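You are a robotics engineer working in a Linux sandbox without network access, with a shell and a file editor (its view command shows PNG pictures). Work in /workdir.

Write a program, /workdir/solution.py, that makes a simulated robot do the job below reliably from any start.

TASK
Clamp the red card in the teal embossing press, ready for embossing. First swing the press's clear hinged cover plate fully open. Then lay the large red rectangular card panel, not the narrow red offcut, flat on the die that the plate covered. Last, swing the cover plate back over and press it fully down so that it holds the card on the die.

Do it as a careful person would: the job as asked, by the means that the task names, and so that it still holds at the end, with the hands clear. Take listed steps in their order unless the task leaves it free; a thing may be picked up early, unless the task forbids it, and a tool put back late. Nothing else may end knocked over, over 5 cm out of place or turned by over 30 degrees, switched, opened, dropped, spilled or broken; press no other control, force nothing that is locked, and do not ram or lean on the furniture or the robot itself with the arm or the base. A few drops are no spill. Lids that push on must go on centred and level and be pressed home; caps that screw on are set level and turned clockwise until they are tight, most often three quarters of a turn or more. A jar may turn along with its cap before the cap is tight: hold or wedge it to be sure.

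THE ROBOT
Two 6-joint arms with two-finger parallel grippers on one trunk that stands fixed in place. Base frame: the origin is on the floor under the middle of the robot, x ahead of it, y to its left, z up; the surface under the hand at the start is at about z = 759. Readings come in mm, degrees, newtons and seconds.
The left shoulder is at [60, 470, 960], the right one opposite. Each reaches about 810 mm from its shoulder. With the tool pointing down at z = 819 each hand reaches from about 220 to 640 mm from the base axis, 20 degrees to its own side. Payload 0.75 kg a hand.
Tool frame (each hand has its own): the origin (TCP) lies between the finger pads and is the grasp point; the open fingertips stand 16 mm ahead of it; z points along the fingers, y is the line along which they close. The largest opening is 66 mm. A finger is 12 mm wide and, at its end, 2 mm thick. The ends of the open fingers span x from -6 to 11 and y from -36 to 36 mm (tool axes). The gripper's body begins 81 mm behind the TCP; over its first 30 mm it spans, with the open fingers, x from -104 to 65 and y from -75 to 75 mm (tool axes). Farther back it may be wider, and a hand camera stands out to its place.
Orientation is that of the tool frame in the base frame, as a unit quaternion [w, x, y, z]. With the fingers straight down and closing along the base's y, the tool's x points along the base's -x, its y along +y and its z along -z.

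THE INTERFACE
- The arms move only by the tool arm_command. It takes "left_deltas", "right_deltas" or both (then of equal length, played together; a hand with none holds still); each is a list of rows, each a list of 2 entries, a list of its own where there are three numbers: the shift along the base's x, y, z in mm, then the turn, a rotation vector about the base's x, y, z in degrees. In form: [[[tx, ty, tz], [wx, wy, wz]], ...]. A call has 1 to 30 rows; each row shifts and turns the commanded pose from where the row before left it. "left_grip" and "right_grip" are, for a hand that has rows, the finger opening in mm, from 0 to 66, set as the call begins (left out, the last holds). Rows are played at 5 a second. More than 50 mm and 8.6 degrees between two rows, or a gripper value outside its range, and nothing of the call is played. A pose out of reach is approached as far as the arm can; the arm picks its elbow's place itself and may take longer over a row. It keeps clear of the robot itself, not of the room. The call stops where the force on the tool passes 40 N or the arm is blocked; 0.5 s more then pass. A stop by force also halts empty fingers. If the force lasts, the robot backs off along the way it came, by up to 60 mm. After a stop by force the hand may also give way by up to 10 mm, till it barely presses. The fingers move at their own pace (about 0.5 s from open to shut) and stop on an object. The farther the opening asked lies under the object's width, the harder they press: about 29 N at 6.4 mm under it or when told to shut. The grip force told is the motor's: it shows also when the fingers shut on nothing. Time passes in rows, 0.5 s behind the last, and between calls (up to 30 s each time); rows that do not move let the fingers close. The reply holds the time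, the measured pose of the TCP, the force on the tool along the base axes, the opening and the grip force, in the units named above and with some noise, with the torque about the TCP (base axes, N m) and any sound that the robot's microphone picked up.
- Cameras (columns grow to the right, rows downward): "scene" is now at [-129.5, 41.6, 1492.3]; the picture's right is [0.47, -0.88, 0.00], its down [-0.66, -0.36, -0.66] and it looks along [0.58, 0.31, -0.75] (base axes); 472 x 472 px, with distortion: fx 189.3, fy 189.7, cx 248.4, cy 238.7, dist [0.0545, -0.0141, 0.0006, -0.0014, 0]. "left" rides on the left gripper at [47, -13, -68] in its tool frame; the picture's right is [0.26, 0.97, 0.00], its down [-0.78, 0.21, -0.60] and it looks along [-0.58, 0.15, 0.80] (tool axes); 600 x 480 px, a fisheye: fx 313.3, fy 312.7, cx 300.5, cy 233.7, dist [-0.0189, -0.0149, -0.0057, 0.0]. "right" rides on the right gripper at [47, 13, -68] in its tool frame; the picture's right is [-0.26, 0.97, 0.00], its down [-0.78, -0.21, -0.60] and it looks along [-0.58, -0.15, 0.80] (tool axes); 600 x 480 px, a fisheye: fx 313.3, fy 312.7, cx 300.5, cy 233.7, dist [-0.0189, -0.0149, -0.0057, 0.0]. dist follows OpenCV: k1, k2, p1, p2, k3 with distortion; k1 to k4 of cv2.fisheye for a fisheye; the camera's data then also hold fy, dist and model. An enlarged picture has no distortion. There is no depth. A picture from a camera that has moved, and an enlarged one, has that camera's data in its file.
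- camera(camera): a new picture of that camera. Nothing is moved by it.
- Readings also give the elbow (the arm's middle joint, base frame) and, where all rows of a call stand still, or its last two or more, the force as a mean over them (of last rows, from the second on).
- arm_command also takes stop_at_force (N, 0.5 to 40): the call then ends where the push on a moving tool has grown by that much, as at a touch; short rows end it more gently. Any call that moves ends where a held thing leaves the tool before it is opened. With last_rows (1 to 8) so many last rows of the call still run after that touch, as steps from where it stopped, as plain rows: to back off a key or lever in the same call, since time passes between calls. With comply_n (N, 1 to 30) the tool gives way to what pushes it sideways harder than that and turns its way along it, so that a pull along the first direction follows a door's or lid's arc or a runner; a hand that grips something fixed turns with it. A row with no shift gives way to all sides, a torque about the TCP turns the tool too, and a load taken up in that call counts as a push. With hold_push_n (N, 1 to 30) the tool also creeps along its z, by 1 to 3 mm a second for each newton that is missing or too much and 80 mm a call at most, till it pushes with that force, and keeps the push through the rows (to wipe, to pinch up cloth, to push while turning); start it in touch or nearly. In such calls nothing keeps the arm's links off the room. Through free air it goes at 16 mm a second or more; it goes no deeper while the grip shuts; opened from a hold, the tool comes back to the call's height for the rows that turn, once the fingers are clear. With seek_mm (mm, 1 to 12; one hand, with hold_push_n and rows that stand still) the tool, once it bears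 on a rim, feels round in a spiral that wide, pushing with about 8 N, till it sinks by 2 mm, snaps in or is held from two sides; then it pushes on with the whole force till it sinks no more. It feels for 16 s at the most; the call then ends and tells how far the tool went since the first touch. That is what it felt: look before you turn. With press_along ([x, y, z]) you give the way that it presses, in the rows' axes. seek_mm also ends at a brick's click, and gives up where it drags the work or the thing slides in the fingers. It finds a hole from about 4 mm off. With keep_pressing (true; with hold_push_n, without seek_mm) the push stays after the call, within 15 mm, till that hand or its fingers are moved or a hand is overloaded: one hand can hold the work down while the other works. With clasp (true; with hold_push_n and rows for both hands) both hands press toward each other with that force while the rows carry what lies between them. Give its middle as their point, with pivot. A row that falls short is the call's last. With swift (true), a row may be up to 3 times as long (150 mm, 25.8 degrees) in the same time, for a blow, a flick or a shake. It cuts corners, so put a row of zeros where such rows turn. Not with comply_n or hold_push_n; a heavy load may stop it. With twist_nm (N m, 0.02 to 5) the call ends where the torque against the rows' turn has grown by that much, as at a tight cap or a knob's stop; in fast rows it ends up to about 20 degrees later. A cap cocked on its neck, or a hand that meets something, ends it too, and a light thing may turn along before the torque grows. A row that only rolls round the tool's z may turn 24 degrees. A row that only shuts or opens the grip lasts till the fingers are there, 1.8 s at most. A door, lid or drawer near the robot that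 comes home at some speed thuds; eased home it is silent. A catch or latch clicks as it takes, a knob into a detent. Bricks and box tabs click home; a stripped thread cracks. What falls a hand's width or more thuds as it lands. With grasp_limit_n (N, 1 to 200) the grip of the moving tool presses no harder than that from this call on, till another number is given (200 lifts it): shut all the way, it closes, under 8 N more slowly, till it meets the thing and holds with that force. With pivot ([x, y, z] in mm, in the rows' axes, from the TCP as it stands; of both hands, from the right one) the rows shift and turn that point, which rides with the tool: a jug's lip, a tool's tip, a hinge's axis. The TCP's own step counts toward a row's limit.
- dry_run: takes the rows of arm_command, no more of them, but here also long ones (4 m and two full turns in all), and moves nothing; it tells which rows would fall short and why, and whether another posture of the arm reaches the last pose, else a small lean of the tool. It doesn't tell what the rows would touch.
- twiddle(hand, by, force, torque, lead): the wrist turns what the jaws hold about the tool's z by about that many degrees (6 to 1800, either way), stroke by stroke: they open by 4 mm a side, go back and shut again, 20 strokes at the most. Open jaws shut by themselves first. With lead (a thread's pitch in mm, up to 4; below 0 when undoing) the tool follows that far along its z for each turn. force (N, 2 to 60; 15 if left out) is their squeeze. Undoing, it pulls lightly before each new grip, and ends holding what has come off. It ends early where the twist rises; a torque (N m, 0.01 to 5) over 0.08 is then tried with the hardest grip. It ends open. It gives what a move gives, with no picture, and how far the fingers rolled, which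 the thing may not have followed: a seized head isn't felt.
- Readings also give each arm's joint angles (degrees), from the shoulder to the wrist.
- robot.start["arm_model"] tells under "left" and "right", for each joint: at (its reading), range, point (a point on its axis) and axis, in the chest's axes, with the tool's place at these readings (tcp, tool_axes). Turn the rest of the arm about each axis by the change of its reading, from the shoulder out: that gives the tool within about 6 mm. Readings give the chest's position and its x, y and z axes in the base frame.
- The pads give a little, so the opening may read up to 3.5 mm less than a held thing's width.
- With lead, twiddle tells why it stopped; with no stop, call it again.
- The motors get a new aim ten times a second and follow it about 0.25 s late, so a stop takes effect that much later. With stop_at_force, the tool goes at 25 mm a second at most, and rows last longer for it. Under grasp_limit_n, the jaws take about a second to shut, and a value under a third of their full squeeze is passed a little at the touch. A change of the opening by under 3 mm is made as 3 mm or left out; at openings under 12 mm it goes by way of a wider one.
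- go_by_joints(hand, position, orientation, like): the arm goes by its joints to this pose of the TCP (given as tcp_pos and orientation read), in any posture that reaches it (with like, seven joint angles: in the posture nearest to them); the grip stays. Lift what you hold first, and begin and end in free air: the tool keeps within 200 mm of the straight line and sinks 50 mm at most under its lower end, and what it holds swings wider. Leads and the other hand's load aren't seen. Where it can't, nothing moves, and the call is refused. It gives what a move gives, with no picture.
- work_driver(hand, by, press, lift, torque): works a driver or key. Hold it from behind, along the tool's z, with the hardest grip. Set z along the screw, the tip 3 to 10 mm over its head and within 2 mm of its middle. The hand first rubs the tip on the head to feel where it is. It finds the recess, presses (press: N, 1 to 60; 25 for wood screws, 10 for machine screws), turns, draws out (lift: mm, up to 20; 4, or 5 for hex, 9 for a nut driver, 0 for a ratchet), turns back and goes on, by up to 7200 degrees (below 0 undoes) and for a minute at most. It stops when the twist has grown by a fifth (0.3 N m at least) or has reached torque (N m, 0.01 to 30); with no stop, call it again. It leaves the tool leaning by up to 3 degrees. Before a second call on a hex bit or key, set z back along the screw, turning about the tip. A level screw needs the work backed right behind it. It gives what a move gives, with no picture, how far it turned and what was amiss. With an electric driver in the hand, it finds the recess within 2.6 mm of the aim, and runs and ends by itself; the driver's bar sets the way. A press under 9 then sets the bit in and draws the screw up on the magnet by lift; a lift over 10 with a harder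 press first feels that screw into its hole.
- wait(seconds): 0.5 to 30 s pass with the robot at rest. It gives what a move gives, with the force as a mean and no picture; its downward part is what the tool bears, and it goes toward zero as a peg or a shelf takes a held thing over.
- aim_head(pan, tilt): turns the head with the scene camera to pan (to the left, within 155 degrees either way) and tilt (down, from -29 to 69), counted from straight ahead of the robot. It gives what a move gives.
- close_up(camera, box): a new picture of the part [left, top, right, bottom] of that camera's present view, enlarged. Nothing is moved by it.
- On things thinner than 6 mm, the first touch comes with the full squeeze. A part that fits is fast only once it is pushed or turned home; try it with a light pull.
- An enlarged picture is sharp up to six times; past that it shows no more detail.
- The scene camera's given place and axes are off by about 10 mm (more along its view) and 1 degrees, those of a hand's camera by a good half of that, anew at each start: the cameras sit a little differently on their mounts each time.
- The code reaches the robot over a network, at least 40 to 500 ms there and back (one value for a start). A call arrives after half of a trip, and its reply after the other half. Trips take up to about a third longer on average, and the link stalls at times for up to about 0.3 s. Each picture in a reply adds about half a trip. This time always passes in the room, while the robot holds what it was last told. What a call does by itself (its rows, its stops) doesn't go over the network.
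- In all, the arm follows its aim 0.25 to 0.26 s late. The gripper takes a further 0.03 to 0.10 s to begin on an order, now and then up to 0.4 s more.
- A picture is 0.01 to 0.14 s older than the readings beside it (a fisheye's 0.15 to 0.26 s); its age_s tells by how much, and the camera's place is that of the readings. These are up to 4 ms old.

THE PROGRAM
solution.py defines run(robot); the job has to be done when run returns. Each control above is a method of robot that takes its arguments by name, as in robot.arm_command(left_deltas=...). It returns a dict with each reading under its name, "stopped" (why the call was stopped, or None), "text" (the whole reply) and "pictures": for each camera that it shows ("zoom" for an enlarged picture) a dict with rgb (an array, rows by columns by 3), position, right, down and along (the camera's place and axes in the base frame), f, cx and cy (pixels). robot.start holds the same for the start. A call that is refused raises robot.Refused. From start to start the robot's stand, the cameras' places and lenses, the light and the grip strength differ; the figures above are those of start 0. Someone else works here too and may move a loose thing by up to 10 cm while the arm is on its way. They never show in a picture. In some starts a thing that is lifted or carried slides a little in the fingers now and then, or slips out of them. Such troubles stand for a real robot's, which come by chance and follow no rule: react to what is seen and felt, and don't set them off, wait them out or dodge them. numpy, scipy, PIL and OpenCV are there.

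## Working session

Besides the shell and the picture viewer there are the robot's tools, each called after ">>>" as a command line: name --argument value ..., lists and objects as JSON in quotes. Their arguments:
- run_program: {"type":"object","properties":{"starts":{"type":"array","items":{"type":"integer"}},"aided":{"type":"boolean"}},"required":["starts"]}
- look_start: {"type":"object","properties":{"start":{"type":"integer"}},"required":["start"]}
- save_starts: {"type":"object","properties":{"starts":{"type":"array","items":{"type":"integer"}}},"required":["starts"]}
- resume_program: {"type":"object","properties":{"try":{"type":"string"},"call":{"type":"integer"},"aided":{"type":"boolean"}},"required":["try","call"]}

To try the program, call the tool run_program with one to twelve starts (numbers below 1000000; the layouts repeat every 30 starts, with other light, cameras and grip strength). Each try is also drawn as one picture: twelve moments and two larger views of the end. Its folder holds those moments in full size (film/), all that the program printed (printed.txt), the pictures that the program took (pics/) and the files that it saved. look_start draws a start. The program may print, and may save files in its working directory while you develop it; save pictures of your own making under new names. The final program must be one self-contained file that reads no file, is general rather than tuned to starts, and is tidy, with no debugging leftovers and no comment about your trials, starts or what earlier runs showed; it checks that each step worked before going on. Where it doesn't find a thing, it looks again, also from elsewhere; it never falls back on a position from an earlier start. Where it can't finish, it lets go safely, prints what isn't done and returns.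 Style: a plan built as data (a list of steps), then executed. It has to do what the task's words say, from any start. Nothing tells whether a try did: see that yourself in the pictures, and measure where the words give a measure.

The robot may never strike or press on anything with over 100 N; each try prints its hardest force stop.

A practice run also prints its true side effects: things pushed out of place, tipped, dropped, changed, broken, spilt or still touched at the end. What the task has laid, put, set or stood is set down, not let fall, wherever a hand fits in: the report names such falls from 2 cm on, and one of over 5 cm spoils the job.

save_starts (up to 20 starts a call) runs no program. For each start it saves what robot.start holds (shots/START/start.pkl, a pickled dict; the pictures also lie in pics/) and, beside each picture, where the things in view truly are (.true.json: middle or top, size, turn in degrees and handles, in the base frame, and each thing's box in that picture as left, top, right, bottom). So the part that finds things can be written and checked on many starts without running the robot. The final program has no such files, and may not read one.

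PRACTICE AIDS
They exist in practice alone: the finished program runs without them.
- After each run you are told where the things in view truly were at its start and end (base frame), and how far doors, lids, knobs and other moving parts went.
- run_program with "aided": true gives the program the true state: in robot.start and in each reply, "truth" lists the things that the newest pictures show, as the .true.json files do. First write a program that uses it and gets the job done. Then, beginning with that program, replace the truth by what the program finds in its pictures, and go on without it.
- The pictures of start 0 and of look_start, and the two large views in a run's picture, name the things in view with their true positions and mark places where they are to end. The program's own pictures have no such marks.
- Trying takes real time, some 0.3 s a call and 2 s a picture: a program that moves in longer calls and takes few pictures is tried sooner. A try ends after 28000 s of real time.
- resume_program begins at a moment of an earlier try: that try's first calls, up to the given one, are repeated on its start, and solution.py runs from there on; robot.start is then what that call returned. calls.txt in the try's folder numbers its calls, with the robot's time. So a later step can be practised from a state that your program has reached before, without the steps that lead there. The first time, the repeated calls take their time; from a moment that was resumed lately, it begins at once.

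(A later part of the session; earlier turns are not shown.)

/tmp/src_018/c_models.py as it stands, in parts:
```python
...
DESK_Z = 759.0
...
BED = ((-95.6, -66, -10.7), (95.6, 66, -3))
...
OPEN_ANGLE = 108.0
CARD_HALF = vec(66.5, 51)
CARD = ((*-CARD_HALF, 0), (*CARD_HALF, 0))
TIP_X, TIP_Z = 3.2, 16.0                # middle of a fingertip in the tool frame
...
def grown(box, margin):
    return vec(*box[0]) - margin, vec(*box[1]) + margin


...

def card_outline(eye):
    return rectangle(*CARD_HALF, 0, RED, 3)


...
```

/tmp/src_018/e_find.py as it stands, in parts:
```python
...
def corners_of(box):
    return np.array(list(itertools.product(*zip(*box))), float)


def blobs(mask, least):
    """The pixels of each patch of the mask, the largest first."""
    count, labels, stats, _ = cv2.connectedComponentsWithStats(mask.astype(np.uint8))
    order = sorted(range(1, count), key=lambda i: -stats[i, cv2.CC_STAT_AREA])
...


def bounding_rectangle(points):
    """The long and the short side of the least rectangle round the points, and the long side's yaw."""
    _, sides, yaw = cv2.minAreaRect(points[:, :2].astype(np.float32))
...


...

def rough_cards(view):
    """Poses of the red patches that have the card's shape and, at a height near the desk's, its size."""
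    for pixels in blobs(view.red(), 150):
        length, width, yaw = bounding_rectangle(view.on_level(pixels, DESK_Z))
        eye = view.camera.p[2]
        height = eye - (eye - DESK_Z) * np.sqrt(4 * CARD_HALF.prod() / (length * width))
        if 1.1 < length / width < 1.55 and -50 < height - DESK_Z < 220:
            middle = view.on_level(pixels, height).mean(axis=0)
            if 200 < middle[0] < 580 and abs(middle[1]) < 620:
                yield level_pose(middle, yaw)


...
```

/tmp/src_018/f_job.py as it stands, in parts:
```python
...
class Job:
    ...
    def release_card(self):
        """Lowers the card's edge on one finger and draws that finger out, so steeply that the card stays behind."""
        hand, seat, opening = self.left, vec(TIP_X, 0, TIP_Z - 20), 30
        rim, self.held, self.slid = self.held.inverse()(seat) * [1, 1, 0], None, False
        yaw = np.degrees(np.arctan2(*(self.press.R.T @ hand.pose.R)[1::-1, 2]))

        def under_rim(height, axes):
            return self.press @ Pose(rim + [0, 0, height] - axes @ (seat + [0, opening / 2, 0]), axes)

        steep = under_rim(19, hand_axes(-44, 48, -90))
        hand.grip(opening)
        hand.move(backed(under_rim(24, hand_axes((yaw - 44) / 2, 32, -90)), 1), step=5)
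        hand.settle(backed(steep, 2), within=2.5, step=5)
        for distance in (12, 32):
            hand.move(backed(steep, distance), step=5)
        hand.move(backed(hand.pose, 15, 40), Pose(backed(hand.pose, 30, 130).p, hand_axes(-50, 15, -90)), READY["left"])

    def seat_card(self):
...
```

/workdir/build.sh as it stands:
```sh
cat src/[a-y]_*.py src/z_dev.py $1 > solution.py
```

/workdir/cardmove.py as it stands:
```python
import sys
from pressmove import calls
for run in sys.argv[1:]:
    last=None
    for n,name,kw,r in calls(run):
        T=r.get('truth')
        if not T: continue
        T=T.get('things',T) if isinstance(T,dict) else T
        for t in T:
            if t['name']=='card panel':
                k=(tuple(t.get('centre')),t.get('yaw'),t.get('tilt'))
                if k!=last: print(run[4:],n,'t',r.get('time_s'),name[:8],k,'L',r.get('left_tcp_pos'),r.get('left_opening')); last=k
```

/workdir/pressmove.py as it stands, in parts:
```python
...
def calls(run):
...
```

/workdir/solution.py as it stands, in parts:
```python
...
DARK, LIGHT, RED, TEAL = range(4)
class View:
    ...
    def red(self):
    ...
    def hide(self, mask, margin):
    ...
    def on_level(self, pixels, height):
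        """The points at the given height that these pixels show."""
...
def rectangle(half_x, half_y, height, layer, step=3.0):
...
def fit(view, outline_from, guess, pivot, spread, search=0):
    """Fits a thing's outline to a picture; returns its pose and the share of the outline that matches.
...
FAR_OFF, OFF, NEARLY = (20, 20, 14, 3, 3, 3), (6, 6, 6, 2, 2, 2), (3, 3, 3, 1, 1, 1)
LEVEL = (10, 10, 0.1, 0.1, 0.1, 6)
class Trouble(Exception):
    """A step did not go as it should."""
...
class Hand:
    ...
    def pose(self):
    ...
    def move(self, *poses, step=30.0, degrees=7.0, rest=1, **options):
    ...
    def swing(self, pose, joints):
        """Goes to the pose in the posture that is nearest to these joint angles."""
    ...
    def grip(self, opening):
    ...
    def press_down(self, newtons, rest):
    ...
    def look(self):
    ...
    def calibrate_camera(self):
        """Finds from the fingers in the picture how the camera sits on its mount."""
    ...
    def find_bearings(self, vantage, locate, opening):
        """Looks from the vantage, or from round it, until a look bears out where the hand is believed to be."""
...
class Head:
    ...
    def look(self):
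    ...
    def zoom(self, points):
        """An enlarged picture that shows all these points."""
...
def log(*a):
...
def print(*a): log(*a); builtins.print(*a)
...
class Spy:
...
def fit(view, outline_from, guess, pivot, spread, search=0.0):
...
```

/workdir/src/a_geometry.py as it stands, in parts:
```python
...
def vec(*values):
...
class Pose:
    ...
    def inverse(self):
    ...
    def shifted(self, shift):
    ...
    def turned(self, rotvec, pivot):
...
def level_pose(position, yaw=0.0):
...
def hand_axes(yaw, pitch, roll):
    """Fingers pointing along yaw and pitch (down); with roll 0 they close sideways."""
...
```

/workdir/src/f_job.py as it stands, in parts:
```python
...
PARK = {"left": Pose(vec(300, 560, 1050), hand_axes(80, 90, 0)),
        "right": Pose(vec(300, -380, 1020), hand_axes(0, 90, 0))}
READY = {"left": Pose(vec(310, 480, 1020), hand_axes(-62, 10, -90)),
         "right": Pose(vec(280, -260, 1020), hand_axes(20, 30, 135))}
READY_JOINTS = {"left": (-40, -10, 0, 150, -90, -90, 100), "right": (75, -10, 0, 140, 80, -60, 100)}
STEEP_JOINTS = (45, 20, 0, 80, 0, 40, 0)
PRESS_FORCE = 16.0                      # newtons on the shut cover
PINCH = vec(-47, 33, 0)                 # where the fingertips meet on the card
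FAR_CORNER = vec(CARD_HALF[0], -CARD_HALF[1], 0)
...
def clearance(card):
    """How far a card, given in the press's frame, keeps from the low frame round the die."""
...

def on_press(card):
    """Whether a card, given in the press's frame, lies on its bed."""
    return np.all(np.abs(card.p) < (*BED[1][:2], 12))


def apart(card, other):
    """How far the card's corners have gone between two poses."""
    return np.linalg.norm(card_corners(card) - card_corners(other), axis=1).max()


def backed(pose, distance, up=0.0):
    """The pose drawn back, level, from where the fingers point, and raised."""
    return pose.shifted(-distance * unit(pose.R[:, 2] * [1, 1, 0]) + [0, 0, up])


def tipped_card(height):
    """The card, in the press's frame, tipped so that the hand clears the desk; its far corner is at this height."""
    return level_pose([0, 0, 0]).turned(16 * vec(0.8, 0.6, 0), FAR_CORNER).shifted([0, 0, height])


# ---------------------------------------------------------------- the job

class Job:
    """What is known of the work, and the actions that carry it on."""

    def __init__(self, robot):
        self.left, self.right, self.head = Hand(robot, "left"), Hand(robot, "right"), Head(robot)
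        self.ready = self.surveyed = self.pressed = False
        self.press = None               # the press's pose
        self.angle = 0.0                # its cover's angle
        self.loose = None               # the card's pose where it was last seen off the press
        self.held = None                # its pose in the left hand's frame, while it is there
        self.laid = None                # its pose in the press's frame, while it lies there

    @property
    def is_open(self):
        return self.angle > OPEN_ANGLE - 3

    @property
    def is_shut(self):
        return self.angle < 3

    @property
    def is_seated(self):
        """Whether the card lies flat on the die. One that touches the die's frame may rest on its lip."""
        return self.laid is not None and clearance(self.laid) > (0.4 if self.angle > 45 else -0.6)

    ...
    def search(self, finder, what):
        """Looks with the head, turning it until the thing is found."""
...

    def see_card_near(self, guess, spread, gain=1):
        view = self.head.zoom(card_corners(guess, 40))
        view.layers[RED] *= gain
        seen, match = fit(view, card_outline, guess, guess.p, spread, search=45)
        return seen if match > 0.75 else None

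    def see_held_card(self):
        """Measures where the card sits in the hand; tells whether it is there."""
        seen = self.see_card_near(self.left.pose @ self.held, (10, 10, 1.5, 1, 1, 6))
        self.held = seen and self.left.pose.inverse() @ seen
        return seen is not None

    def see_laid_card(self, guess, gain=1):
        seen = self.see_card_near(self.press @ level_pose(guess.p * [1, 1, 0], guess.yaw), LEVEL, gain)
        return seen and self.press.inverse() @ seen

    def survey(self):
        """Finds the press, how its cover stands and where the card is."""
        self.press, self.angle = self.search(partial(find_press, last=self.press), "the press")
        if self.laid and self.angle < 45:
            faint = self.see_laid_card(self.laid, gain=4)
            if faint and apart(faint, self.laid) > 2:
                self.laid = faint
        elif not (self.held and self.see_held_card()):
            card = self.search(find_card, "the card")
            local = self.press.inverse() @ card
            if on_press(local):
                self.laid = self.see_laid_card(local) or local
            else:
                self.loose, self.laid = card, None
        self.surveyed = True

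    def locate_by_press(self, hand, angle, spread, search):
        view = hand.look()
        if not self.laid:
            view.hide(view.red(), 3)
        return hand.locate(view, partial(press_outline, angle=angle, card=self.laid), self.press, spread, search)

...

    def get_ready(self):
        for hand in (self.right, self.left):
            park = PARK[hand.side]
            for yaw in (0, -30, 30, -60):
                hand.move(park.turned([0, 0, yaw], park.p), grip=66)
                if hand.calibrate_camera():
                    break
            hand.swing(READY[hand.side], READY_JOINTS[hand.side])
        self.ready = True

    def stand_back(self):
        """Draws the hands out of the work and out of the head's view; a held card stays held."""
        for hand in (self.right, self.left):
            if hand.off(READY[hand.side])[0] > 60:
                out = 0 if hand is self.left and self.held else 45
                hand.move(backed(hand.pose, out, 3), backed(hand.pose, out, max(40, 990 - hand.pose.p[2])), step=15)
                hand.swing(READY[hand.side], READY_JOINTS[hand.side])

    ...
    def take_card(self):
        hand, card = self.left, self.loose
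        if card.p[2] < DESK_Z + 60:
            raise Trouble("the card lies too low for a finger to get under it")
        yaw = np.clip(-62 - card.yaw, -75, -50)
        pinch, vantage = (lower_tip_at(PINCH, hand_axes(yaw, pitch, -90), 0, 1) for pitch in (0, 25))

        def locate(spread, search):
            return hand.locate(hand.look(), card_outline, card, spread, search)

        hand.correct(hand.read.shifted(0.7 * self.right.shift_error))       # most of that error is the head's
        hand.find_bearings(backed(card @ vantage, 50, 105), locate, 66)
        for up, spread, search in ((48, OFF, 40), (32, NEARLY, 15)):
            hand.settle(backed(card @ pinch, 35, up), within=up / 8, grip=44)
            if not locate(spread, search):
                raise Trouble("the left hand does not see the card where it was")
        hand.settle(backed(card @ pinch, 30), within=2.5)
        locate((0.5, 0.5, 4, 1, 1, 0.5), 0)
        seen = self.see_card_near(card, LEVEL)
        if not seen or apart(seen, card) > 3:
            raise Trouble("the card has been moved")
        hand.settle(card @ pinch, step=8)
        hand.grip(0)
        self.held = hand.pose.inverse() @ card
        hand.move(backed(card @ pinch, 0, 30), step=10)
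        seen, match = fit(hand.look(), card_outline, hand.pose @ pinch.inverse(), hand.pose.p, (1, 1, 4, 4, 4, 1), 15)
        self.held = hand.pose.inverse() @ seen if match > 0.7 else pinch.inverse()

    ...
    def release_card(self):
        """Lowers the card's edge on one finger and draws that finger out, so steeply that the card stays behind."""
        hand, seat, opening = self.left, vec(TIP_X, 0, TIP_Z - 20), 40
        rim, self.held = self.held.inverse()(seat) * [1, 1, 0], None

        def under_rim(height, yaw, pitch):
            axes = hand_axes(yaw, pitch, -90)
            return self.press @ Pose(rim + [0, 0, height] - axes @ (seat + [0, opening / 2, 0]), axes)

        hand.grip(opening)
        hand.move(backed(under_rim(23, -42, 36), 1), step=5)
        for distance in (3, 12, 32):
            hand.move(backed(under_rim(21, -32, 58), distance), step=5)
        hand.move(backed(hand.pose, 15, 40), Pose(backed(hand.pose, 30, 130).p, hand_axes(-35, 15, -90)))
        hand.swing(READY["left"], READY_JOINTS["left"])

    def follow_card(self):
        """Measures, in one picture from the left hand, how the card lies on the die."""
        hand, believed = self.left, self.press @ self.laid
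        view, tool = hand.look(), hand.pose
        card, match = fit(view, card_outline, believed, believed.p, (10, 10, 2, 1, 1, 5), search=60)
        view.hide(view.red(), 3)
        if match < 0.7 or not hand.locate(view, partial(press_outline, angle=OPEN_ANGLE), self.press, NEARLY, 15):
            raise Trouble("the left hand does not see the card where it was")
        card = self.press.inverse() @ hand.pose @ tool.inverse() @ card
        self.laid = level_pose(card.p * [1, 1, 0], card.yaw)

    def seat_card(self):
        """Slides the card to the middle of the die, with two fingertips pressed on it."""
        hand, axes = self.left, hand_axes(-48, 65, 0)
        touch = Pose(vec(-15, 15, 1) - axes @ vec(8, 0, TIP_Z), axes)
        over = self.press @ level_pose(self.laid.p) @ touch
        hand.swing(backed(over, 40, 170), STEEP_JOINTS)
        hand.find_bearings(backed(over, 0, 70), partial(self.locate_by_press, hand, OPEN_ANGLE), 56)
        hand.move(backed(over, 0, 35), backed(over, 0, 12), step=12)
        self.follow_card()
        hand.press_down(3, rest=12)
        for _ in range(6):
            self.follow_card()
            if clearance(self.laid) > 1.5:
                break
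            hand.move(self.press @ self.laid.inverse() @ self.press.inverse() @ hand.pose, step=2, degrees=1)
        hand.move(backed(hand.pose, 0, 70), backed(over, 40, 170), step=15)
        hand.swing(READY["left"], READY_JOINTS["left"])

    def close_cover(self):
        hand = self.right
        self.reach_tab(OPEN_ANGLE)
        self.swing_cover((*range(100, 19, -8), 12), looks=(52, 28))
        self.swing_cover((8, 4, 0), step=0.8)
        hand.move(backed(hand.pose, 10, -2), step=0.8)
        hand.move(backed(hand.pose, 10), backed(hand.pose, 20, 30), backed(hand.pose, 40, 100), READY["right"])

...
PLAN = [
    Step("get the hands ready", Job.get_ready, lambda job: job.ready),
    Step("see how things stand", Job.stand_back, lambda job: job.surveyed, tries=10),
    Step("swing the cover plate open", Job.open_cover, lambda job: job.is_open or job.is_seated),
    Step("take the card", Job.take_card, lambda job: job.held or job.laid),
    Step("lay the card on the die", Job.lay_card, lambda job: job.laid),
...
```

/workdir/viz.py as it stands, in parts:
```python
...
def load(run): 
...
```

```bash
cd /workdir && grep -h finger_outline runs/01[6-9]*/log.txt runs/02*/log.txt | awk '{print $3}' | sort | uniq -c | tr '\n' ';'; echo
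python3 - <<'E'
p='/workdir/src/f_job.py'; s=open(p).read()
# release: the long edge lies across the finger
old=s[s.index("        hand, seat, opening = self.left"):s.index("    def follow_card")]
new='''        hand, seat, opening = self.left, vec(TIP_X, 0, TIP_Z - 20), 30
        rim, self.held = self.held.inverse()(seat) * [1, 1, 0], None

        def under_rim(height, yaw, pitch):
            axes = hand_axes(yaw, pitch, -90)
            return self.press @ Pose(rim + [0, 0, height] - axes @ (seat + [0, opening / 2, 0]), axes)

        hand.grip(opening)
        hand.move(backed(under_rim(24, -53, 32), 1), step=5)
        for distance in (2, 12, 36):
            hand.move(backed(under_rim(19, -44, 48), distance), step=5)
        hand.move(backed(hand.pose, 15, 40), Pose(backed(hand.pose, 30, 130).p, hand_axes(-35, 15, -90)))
        hand.swing(READY["left"], READY_JOINTS["left"])

'''
s=s.replace(old,new)
s=s.replace("PINCH = vec(-47, 33, 0) ","PINCH = vec(-40, 34, 0) ")
s=s.replace("np.clip(-62 - card.yaw, -75, -50)","np.clip(-64 - card.yaw, -75, -50)")

old=s[s.index("def on_press(card)"):s.index("def apart(")]
s=s.replace(old,'')

old=s[s.index("    def see_card_near"):s.index("    def locate_by_press")]
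new='''    def see_card_near(self, guess, spread, gain=1):
        view = self.head.zoom(card_corners(guess, 40))
        view.layers[RED] *= gain
        seen, match = fit(view, card_edges(self.press, guess), guess, guess.p, spread, search=45)
        return seen if match > 0.75 else None

    def see_held_card(self):
        """Measures where the card sits in the hand; tells whether it is there."""
        seen = self.see_card_near(self.left.pose @ self.held, (10, 10, 1.5, 1, 1, 6))
        self.held = seen and self.left.pose.inverse() @ seen
        return seen is not None

    def see_laid_card(self, guess, gain=1):
        seen = self.see_card_near(self.press @ flattened(guess), LEVEL, gain)
        return seen and self.press.inverse() @ seen

    def survey(self):
        """Finds the press, how its cover stands and, once that is up or the card is under it, where the card is."""
        self.press, self.angle = self.search(partial(find_press, last=self.press), "the press")
        if self.angle < 45:
            faint = self.laid and self.see_laid_card(self.laid, gain=4)
            if not faint or apart(faint, self.laid) > 2:
                self.laid = faint
        elif not (self.held and self.see_held_card()):
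            card = self.search(partial(find_card, press=self.press), "the card")
            local = self.press.inverse() @ card
            if on_press(local):
                self.laid = self.see_laid_card(local) or local
            else:
                self.loose, self.laid = card, None
        self.surveyed = True

'''
s=s.replace(old,new)

old=s[s.index("    def follow_card"):s.index("    def close_cover")]
new='''    def follow_card(self):
        """Measures, in one picture from the left hand, how the card lies on the die."""
        hand, believed = self.left, self.press @ self.laid
        view, tool = hand.look(), hand.pose
        card, match = fit(view, card_edges(self.press, believed), believed, believed.p, (10, 10, 2, 1, 1, 5), 60)
        view.hide(view.red(), 3)
        if match < 0.7 or not hand.locate(view, partial(press_outline, angle=OPEN_ANGLE), self.press, NEARLY, 15):
            raise Trouble("the left hand does not see the card where it was")
        self.laid = flattened(self.press.inverse() @ hand.pose @ tool.inverse() @ card)

    def seat_card(self):
        """Slides the card to the middle of the die, with two fingertips pressed on it."""
        hand = self.left
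        over = self.press @ touching(self.laid)
        hand.swing(backed(over, 40, 170), STEEP_JOINTS)
        hand.find_bearings(backed(over, 0, 70), partial(self.locate_by_press, hand, OPEN_ANGLE), 56)
        for _ in range(3):
            aimed_at, over = self.laid, self.press @ touching(self.laid)
            hand.move(backed(over, 0, 35), backed(over, 0, 12), step=12)
            self.follow_card()
            if apart(self.laid, aimed_at) < 8:
                break
        hand.press_down(3, rest=12)
        end = over.p - self.press.R @ aimed_at.p
        for _ in range(6):
            self.follow_card()
            goal = self.press @ self.laid.inverse() @ self.press.inverse() @ hand.pose
            if clearance(self.laid) > 1.5 or np.linalg.norm(goal.p - end) > 20:
                break
            hand.move(goal, step=2, degrees=1)
        hand.move(backed(hand.pose, 0, 70), backed(over, 40, 170), step=15)
        hand.swing(READY["left"], READY_JOINTS["left"])

'''
s=s.replace(old,new)
s=s.replace('''def tipped_card(height):''','''def flattened(card):
    """A card's pose in the press's frame, put down on the die's level."""
    return level_pose(card.p * [1, 1, 0], card.yaw)


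def touching(card):
    """The left hand, in the press's frame, with its fingertips on the card where they stay over the die."""
    axes = hand_axes(-48, 65, 0)
    spot = np.clip(vec(-15, 15, 1) - card.p / 2, (-38, 0, 1), (30, 22, 1))
    return Pose(card.p + spot - axes @ vec(8, 0, TIP_Z), axes)


def tipped_card(height):''')
old=s[s.index("    def get_ready"):s.index("    def stand_back")]
new='''    def get_ready(self):
        for hand in (self.right, self.left):
            park = PARK[hand.side]
            for yaw in (0, -30, 30, -60):
                hand.move(park.turned([0, 0, yaw], park.p), grip=66)
                if hand.calibrate_camera():
                    break
            else:
                raise Trouble(f"the {hand.side} hand does not make out its fingers")
        for hand in (self.right, self.left):
            hand.swing(READY[hand.side], READY_JOINTS[hand.side])
        self.ready = True

'''
s=s.replace(old,new)
open(p,'w').write(s)

p='/workdir/src/e_find.py'; s=open(p).read()
old=s[s.index("def rough_cards"):]
new='''def on_press(card):
    """Whether a card, given in the press's frame, lies on its bed."""
    return np.all(np.abs(card.p) < (BED[1][0] + 15, BED[1][1] + 15, 15))


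def card_corners(card, margin=0):
    return card(corners_of(grown(CARD, vec(margin, margin, 0))))


def card_edges(press, card):
    """The outline of a card at about this pose, without what runs in under the rollers."""
    local = press.inverse() @ card
    return partial(card_outline, shown=BED[1][0] - local.p[0]) if on_press(local) else card_outline


def rough_cards(view, press):
    """Poses of the red patches that have the card's shape and size, or that lie on the press."""
    for pixels in blobs(view.red(), 150):
        length, width, yaw = bounding_rectangle(view.on_level(pixels, DESK_Z))
        eye = view.camera.p[2]
        height = eye - (eye - DESK_Z) * np.sqrt(4 * CARD_HALF.prod() / (length * width))
        if 1.1 < length / width < 1.55 and -50 < height - DESK_Z < 220:
            middle = view.on_level(pixels, height).mean(axis=0)
            if 200 < middle[0] < 580 and abs(middle[1]) < 620:
                yield level_pose(middle, yaw)
        ahead, aside, _ = press.inverse()(view.on_level(pixels, press.p[2])).T
        by_near_end = level_pose([ahead.min() + CARD_HALF[0], aside.mean(), 0])
        if on_press(by_near_end):
            yield press @ by_near_end


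def find_card(head, press):
    """The pose of the card where it lies level, or None."""
    for guess in rough_cards(head.look(), press):
        view = head.zoom(card_corners(guess, 30))
        card, match = fit(view, card_edges(press, guess), guess, guess.p, (40, 40, 40, 0.3, 0.3, 5), search=20)
        if match > 0.85:
            return level_pose(card.p, card.yaw)
    return None
'''
s=s.replace(old,new); open(p,'w').write(s)
p='/workdir/src/c_models.py'; s=open(p).read()
s=s.replace('''def card_outline(eye):
    return rectangle(*CARD_HALF, 0, RED, 3)
''','''def card_outline(eye, shown=np.inf):
    outline = rectangle(*CARD_HALF, 0, RED, 3)
    return outline[outline.points[:, 0] < shown]
''')
open(p,'w').write(s)
p='/workdir/src/a_geometry.py'; s=open(p).read()
s=s.replace('''
    @property
    def tilt(self):
        return np.degrees(np.arccos(np.clip(self.R[2, 2], -1, 1)))
''','')
open(p,'w').write(s)
E
grep -n "tilt" src/*.py | grep -v "pan, tilt\|tilt=tilt"
cat > e10.py <<'E'
# dev test: after the first seating, drag the card far off, then let the plan recover
_seat = Job.seat_card
def _st(self):
    if getattr(self, 'shoved', False): return _seat(self)
    self.shoved = True
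    hand = self.left
    k = int(abs(hand.robot.start['left_tcp_pos'][0]) * 10) % 4
    d = [vec(75, 5, 0), vec(-65, 10, 0), vec(10, 55, 0), vec(55, 35, 0)][SHOVE(hand.robot.start)]
    log('SHOVE', d)
    end = self.press @ touching(level_pose(d)); over = end.shifted(self.press.R @ (self.laid.p - d))
    hand.swing(backed(over, 40, 170), STEEP_JOINTS)
    hand.find_bearings(backed(over, 0, 70), partial(self.locate_by_press, hand, OPEN_ANGLE), 56)
    hand.move(backed(over, 0, 35), backed(over, 0, 12), step=12)
    self.follow_card(); hand.press_down(3, rest=12)
    hand.move(hand.pose.shifted(self.press.R @ (d - self.laid.p)), step=3)
    hand.move(backed(hand.pose, 0, 70), backed(over, 40, 170), step=15)
    hand.swing(READY["left"], READY_JOINTS["left"])
def SHOVE(start): return TABLE[min(TABLE, key=lambda k: abs(k - start['left_tcp_pos'][0]))]
PLAN[5].act = _st
PLAN[5].done = lambda job: job.is_seated and getattr(job, 'shoved', False)
_run = run
def run(robot): _run(Spy(robot))
E
python3 - <<'E'
import pickle
T={pickle.load(open(f'/workdir/shots/{s}/start.pkl','rb'))['left_tcp_pos'][0]:k for k,s in enumerate((25,12,10,23))}
print(T); open('/workdir/e10.py','a').write(f'TABLE = {T}\n')
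E
sh build.sh e10.py; python3 -c "import ast;ast.parse(open('/workdir/solution.py').read())"
```

```text
      1 0.76;      1 0.98;      8 0.99;     87 1.00;
src/z_dev.py:28:                log(f'  #{s.n} {name} {kw["camera"]} cover', c.get('now'), 'bed', b.get('now'), 'card', k.get('centre'), k.get('yaw'), k.get('tilt'))
{372.4: 0, 414.9: 1, 310.5: 2, 304.7: 3}
```

>>> run_program --starts '[25,12,10,23]' --aided true

```text
start 25: the program ran to its end; ended at 291 s after 184 calls; force stops 0; side effects: none; picture: runs/027_start25/film.png
truly, at the start (base frame, mm): press cover plate middle [403.0, 21.0, 801.0], turned to -0.0 degrees (shut 0.0, open 108.0); card panel middle [400.0, 300.0, 857.0], turned -90.0 degrees; die of the embossing press top [405.0, 20.0, 799.0], turned -90.0 degrees; floating hinge of the press cover middle [405.0, -44.0, 801.0], slid to -0.3 (shut 0.0, open 1.0); pen pot middle [400.0, 300.0, 808.0], turned -90.0 degrees; press bed middle [405.0, 22.0, 794.0], slid to 0.0 (shut 0.0, open 250.0); roller bearings middle [530.0, 20.0, 823.0], slid to -0.0 (shut 0.0, open 3.0); press roller middle [530.0, 20.0, 820.0], turned to -0.0 degrees (shut 0.0, open 360.0); press crank middle [530.0, 147.0, 809.0], turned to 0.0 degrees (shut 0.0, open 1800.0); embossing press middle [530.0, 20.0, 815.0], turned -90.0 degrees; cover of the winter card middle [648.0, 380.0, 763.0], turned to -0.0 degrees (shut 0.0, open 170.0); gift tag middle [676.0, 224.0, 769.0], turned -124.0 degrees
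truly, at the end (base frame, mm): press cover plate middle [403.0, 21.0, 802.0], turned to 0.0 degrees (shut 0.0, open 108.0); card panel middle [406.0, 19.0, 799.0], turned -90.0 degrees; die of the embossing press top [405.0, 20.0, 799.0], turned -90.0 degrees; pen pot middle [400.0, 300.0, 808.0], turned -90.0 degrees; floating hinge of the press cover middle [405.0, -44.0, 802.0], slid to 0.1 (shut 0.0, open 1.0); press bed middle [405.0, 22.0, 794.0], slid to 0.0 (shut 0.0, open 250.0); paper sheet middle [581.0, 655.0, 761.0], its own corners [[560.0, 782.0, 759.0], [456.0, 688.0, 759.0], [602.0, 528.0, 762.0], [705.0, 622.0, 762.0]], 100% lying open; paper sheet middle [584.0, 660.0, 761.0], its own corners [[560.0, 786.0, 759.0], [459.0, 690.0, 759.0], [607.0, 533.0, 762.0], [708.0, 629.0, 762.0]], 100% lying open; cover of the winter card middle [648.0, 380.0, 763.0], turned to -0.0 degrees (shut 0.0, open 170.0); winter card middle [648.0, 380.0, 762.0], turned -90.0 degrees; roller bearings middle [530.0, 20.0, 823.0], slid to -0.0 (shut 0.0, open 3.0); press crank middle [530.0, 147.0, 809.0], turned to 0.3 degrees (shut 0.0, open 1800.0); press roller middle [530.0, 20.0, 820.0], turned to -0.0 degrees (shut 0.0, open 360.0)
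truly, parts that move: press cover plate turns from 0 (shut) to 108 (open) degrees: -0 at the start, -0 to 108 on the way, 0 at the end; floating hinge of the press cover slides from 0 (shut) to 1 (open) mm: -0.3 at the start, -0.6 to 1.2 on the way, 0.1 at the end; press bed slides from 0 (shut) to 250 (open) mm: 0 at the start, 0 to 0 on the way, 0 at the end; roller bearings slides from 0 (shut) to 3 (open) mm: -0 at the start, -0 to -0 on the way, -0 at the end; press roller turns from 0 (shut) to 360 (open) degrees: -0 at the start, -0 to -0 on the way, -0 at the end; press crank turns from 0 (shut) to 1800 (open) degrees: 0 at the start, 0 to 0.3 on the way, 0.3 at the end; cover of the winter card turns from 0 (shut) to 170 (open) degrees: -0 at the start, -0 to -0 on the way, -0 at the end
The card is clamped on the die.

start 12: the program ran to its end; ended at 289 s after 184 calls; force stops 0; side effects: none; picture: runs/027_start12/film.png
truly, at the start (base frame, mm): press cover plate middle [403.0, 71.0, 801.0], turned to -0.0 degrees (shut 0.0, open 108.0); card panel middle [400.0, 350.0, 857.0], turned -90.0 degrees; die of the embossing press top [405.0, 70.0, 799.0], turned -90.0 degrees; floating hinge of the press cover middle [405.0, 6.0, 801.0], slid to -0.3 (shut 0.0, open 1.0); press bed middle [405.0, 72.0, 794.0], slid to 0.0 (shut 0.0, open 250.0); pen pot middle [400.0, 350.0, 808.0], turned -90.0 degrees; roller bearings middle [530.0, 70.0, 823.0], slid to -0.0 (shut 0.0, open 3.0); press roller middle [530.0, 70.0, 820.0], turned to -0.0 degrees (shut 0.0, open 360.0); embossing press middle [530.0, 70.0, 815.0], turned -90.0 degrees; press crank middle [530.0, 196.0, 809.0], turned to 0.0 degrees (shut 0.0, open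 1800.0); cover of the winter card middle [648.0, 430.0, 763.0], turned to -0.0 degrees (shut 0.0, open 170.0); gift tag middle [676.0, 273.0, 769.0], turned -124.0 degrees; craft mat middle [700.0, 450.0, 760.0], turned -90.0 degrees; gift tag middle [697.0, 585.0, 771.0], turned -76.0 degrees; paper sheet middle [581.0, 705.0, 761.0], its own corners [[560.0, 832.0, 759.0], [457.0, 738.0, 759.0], [602.0, 578.0, 762.0], [705.0, 672.0, 762.0]], 100% lying open
truly, at the end (base frame, mm): press cover plate middle [403.0, 71.0, 802.0], turned to 0.0 degrees (shut 0.0, open 108.0); card panel middle [404.0, 71.0, 799.0], turned -90.0 degrees; die of the embossing press top [405.0, 70.0, 799.0], turned -90.0 degrees; pen pot middle [400.0, 350.0, 808.0], turned -90.0 degrees; floating hinge of the press cover middle [405.0, 6.0, 802.0], slid to 0.1 (shut 0.0, open 1.0); press crank middle [530.0, 196.0, 809.0], turned to 0.1 degrees (shut 0.0, open 1800.0); press bed middle [405.0, 72.0, 794.0], slid to 0.0 (shut 0.0, open 250.0); cover of the winter card middle [648.0, 430.0, 763.0], turned to -0.0 degrees (shut 0.0, open 170.0); winter card middle [648.0, 430.0, 762.0], turned -90.0 degrees
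truly, parts that move: press cover plate turns from 0 (shut) to 108 (open) degrees: -0 at the start, -0 to 108 on the way, 0 at the end; floating hinge of the press cover slides from 0 (shut) to 1 (open) mm: -0.3 at the start, -0.6 to 1.2 on the way, 0.1 at the end; press bed slides from 0 (shut) to 250 (open) mm: 0 at the start, 0 to 0 on the way, 0 at the end; roller bearings slides from 0 (shut) to 3 (open) mm: -0 at the start, -0 to -0 on the way, -0 at the end; press roller turns from 0 (shut) to 360 (open) degrees: -0 at the start, -0 to -0 on the way, 0 at the end; press crank turns from 0 (shut) to 1800 (open) degrees: 0 at the start, 0 to 0.1 on the way, 0.1 at the end; cover of the winter card turns from 0 (shut) to 170 (open) degrees: -0 at the start, -0 to -0 on the way, -0 at the end
The card is clamped on the die.

start 10: the program ran to its end; ended at 266 s after 185 calls; force stops 0; side effects: none; picture: runs/027_start10/film.png
truly, at the start (base frame, mm): press cover plate middle [403.0, -29.0, 801.0], turned to -0.0 degrees (shut 0.0, open 108.0); card panel middle [400.0, 250.0, 857.0], turned -90.0 degrees; die of the embossing press top [405.0, -30.0, 799.0], turned -90.0 degrees; floating hinge of the press cover middle [405.0, -94.0, 801.0], slid to -0.3 (shut 0.0, open 1.0); press bed middle [405.0, -28.0, 794.0], slid to 0.0 (shut 0.0, open 250.0); pen pot middle [400.0, 250.0, 808.0], turned -90.0 degrees; roller bearings middle [530.0, -30.0, 823.0], slid to -0.0 (shut 0.0, open 3.0); press roller middle [530.0, -30.0, 820.0], turned to -0.0 degrees (shut 0.0, open 360.0); embossing press middle [530.0, -30.0, 815.0], turned -90.0 degrees; press crank middle [530.0, 96.0, 809.0], turned to 0.0 degrees (shut 0.0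, open 1800.0)
truly, at the end (base frame, mm): press cover plate middle [403.0, -29.0, 802.0], turned to 0.0 degrees (shut 0.0, open 108.0); card panel middle [401.0, -26.0, 799.0], turned -90.0 degrees; die of the embossing press top [405.0, -30.0, 799.0], turned -90.0 degrees; floating hinge of the press cover middle [405.0, -94.0, 802.0], slid to 0.1 (shut 0.0, open 1.0); pen pot middle [400.0, 250.0, 808.0], turned -90.0 degrees; press bed middle [405.0, -28.0, 794.0], slid to 0.0 (shut 0.0, open 250.0); paper sheet middle [581.0, 605.0, 761.0], its own corners [[560.0, 732.0, 759.0], [457.0, 638.0, 759.0], [602.0, 478.0, 762.0], [705.0, 572.0, 762.0]], 100% lying open; paper sheet middle [584.0, 610.0, 761.0], its own corners [[560.0, 736.0, 759.0], [459.0, 640.0, 759.0], [607.0, 483.0, 762.0], [709.0, 579.0, 762.0]], 100% lying open; roller bearings middle [530.0, -30.0, 823.0], slid to -0.0 (shut 0.0, open 3.0); press roller middle [530.0, -30.0, 820.0], turned to 0.0 degrees (shut 0.0, open 360.0); embossing press middle [530.0, -30.0, 815.0], turned -90.0 degrees; cover of the winter card middle [648.0, 330.0, 763.0], turned to -0.0 degrees (shut 0.0, open 170.0); winter card middle [648.0, 330.0, 762.0], turned -90.0 degrees
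truly, parts that move: press cover plate turns from 0 (shut) to 108 (open) degrees: -0 at the start, -0 to 108 on the way, 0 at the end; floating hinge of the press cover slides from 0 (shut) to 1 (open) mm: -0.3 at the start, -0.6 to 0.1 on the way, 0.1 at the end; press bed slides from 0 (shut) to 250 (open) mm: 0 at the start, 0 to 0 on the way, 0 at the end; roller bearings slides from 0 (shut) to 3 (open) mm: -0 at the start, -0 to -0 on the way, -0 at the end; press roller turns from 0 (shut) to 360 (open) degrees: -0 at the start, -0 to -0 on the way, 0 at the end; press crank turns from 0 (shut) to 1800 (open) degrees: 0 at the start, 0 to 0.1 on the way, 0.1 at the end; cover of the winter card turns from 0 (shut) to 170 (open) degrees: -0 at the start, -0 to -0 on the way, -0 at the end
The card is clamped on the die.

start 23: the program ran to its end; ended at 319 s after 187 calls; force stops 0; side effects: none; picture: runs/027_start23/film.png
truly, at the start (base frame, mm): press cover plate middle [403.0, 21.0, 801.0], turned to -0.0 degrees (shut 0.0, open 108.0); card panel middle [400.0, 300.0, 857.0], turned -90.0 degrees; die of the embossing press top [405.0, 20.0, 799.0], turned -90.0 degrees; press bed middle [405.0, 22.0, 794.0], slid to 0.0 (shut 0.0, open 250.0); pen pot middle [400.0, 300.0, 808.0], turned -90.0 degrees; press crank middle [530.0, 146.0, 809.0], turned to 0.0 degrees (shut 0.0, open 1800.0); roller bearings middle [530.0, 20.0, 823.0], slid to -0.0 (shut 0.0, open 3.0); press roller middle [530.0, 20.0, 820.0], turned to -0.0 degrees (shut 0.0, open 360.0); embossing press middle [530.0, 20.0, 815.0], turned -90.0 degrees
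truly, at the end (base frame, mm): press cover plate middle [403.0, 21.0, 802.0], turned to 0.0 degrees (shut 0.0, open 108.0); card panel middle [407.0, 21.0, 799.0], turned -90.0 degrees; die of the embossing press top [405.0, 20.0, 799.0], turned -90.0 degrees; pen pot middle [400.0, 300.0, 808.0], turned -90.0 degrees; floating hinge of the press cover middle [405.0, -44.0, 802.0], slid to 0.1 (shut 0.0, open 1.0); press bed middle [405.0, 22.0, 794.0], slid to 0.0 (shut 0.0, open 250.0); paper sheet middle [581.0, 655.0, 761.0], its own corners [[560.0, 782.0, 759.0], [457.0, 688.0, 759.0], [602.0, 528.0, 762.0], [705.0, 622.0, 762.0]], 100% lying open; paper sheet middle [584.0, 660.0, 761.0], its own corners [[560.0, 786.0, 759.0], [459.0, 690.0, 759.0], [607.0, 533.0, 762.0], [709.0, 629.0, 762.0]], 100% lying open
truly, parts that move: press cover plate turns from 0 (shut) to 108 (open) degrees: -0 at the start, -0 to 108 on the way, 0 at the end; press bed slides from 0 (shut) to 250 (open) mm: 0 at the start, 0 to 0 on the way, 0 at the end; press crank turns from 0 (shut) to 1800 (open) degrees: 0 at the start, 0 to 0.2 on the way, 0.2 at the end; roller bearings slides from 0 (shut) to 3 (open) mm: -0 at the start, -0 to -0 on the way, -0 at the end; press roller turns from 0 (shut) to 360 (open) degrees: -0 at the start, -0 to -0 on the way, 0 at the end; floating hinge of the press cover slides from 0 (shut) to 1 (open) mm: -0.3 at the start, -0.6 to 1.2 on the way, 0.1 at the end; cover of the winter card turns from 0 (shut) to 170 (open) degrees: -0 at the start, -0 to -0 on the way, -0 at the end
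The card is clamped on the die.
```

```bash
cd /workdir && python3 summ.py 027; for s in 25 12 10 23; do echo $s; python3 cardmove.py 027_start$s | grep " \(29\|30\|55\|56\)\.[0-9]$" | sed 's/.*((/((/; s/ L .*//; s/\.0//g; s/[()]//g; s/ //g' | tr '\n' ' '; echo; grep "SURVEY\|SHOVE" runs/027_start$s/log.txt | tail -6 | sed 's/.*laid//; s/pressed.*//' | tr '\n' ' '; echo; done
```

```text
027_start10 GOTLNNCP ([4.7,-4.5],0.4) > -0.1 0.1 1.8 > ([-4.5,4.1],-0.0) F O18T17L18N21C17 
027_start12 GOTLNNCP ([4.3,-3.9],0.8) > 0.2 0.1 0.9 4.3 > ([-0.7,1.3],0.0) F O25T15L17N19C24 ['#169 thud']
027_start23 GOTLNNCP ([-5.3,-0.2],4.4) > -4.2 -0.7 -0.1 1.6 > ([1.9,1.6],-0.2) F O20T16L17N18C21 (0.84, 'fit38', 'press') (0.74, 'fit56', 'press') 
027_start25 GOTLNNCP ([3.7,-3.7],1.0) > 0.1 -0.0 -0.0 3.9 > ([1.2,-0.5],0.0) F O22T16L16N19C20 ['#168 thud']
25
405,19,815,-91,17 407,19,812,-91,14 411,16,810,-91,12 409,16,799,-89,0 410,15,799,-90,0 411,15,799,-90,0 870,-30,759,-88,0 411,15,799,-90,0 407,19,799,-90,0 406,19,799,-90,0 
 ([3.7, -3.7, -0.0], 1.0)  SHOVE [75.  5.  0.]  ([5.3, -4.9, -0.0], 0.0)   ([1.2, -0.5, -0.0], 0.0)   ([1.2, -0.5, -0.0], 0.0)   ([1.2, -0.5, -0.0], 0.0)  
12
407,70,815,-91,17 407,70,808,-90,10 410,66,799,-89,0 400,68,799,-90,0 401,67,799,-90,0 870,20,759,-88,0 400,69,799,-90,0 401,67,799,-90,0 404,70,799,-90,0 404,71,799,-90,0 
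 ([4.3, -3.9, -0.0], 0.8)  SHOVE [-65.  10.   0.]  ([-5.4, -1.0, -0.0], 0.0)   ([-0.7, 1.3, -0.0], 0.0)   ([-0.7, 1.3, -0.0], 0.0)   ([-0.7, 1.3, -0.0], 0.0)  
10
408,-31,815,-92,16 408,-31,810,-91,12 410,-36,810,-90,13 410,-35,799,-90,0 399,-25,799,-90,0 401,-27,799,-90,0 400,-25,799,-90,0 401,-27,799,-90,0 401,-26,799,-90,0 
 ([4.7, -4.5, -0.0], 0.4)  SHOVE [10. 55.  0.]  ([-5.0, 5.0, 0.0], 0.0)   ([-4.5, 4.1, -0.0], -0.0)   ([-4.5, 4.1, -0.0], -0.0)   ([-4.5, 4.1, -0.0], -0.0)  
23
406,19,814,-91,17 405,18,808,-89,10 401,18,806,-87,7 399,20,804,-86,5 399,20,800,-86,0 401,18,800,-86,0 411,25,799,-90,0 411,24,799,-90,0 410,24,799,-90,0 409,22,799,-90,0 407,21,799,-90,0 
 ([-5.3, -0.2, -0.0], 4.4)  SHOVE [55. 35.  0.]  ([5.3, 5.1, -0.0], -0.0)   ([1.9, 1.6, -0.0], -0.2)   ([1.9, 1.6, -0.0], -0.2)   ([1.9, 1.6, -0.0], -0.2)  
```

```bash
cd /workdir && cat >> e10.py <<'E'
_rel = Job.release_card
def _rl(self):
    d = [vec(12, 3, 0), vec(-18, 8, 0), vec(-4, 18, 0), vec(18, 14, 0)][SHOVE(self.left.robot.start)]
    press = self.press
    self.left.move(self.left.pose.shifted(d + [0, 0, 2]), step=5)
    self.press = press.shifted(d + [0, 0, 1]); _rel(self); self.press = press
Job.release_card = _rl
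E
sh build.sh e10.py
```

```text
(no output)
```

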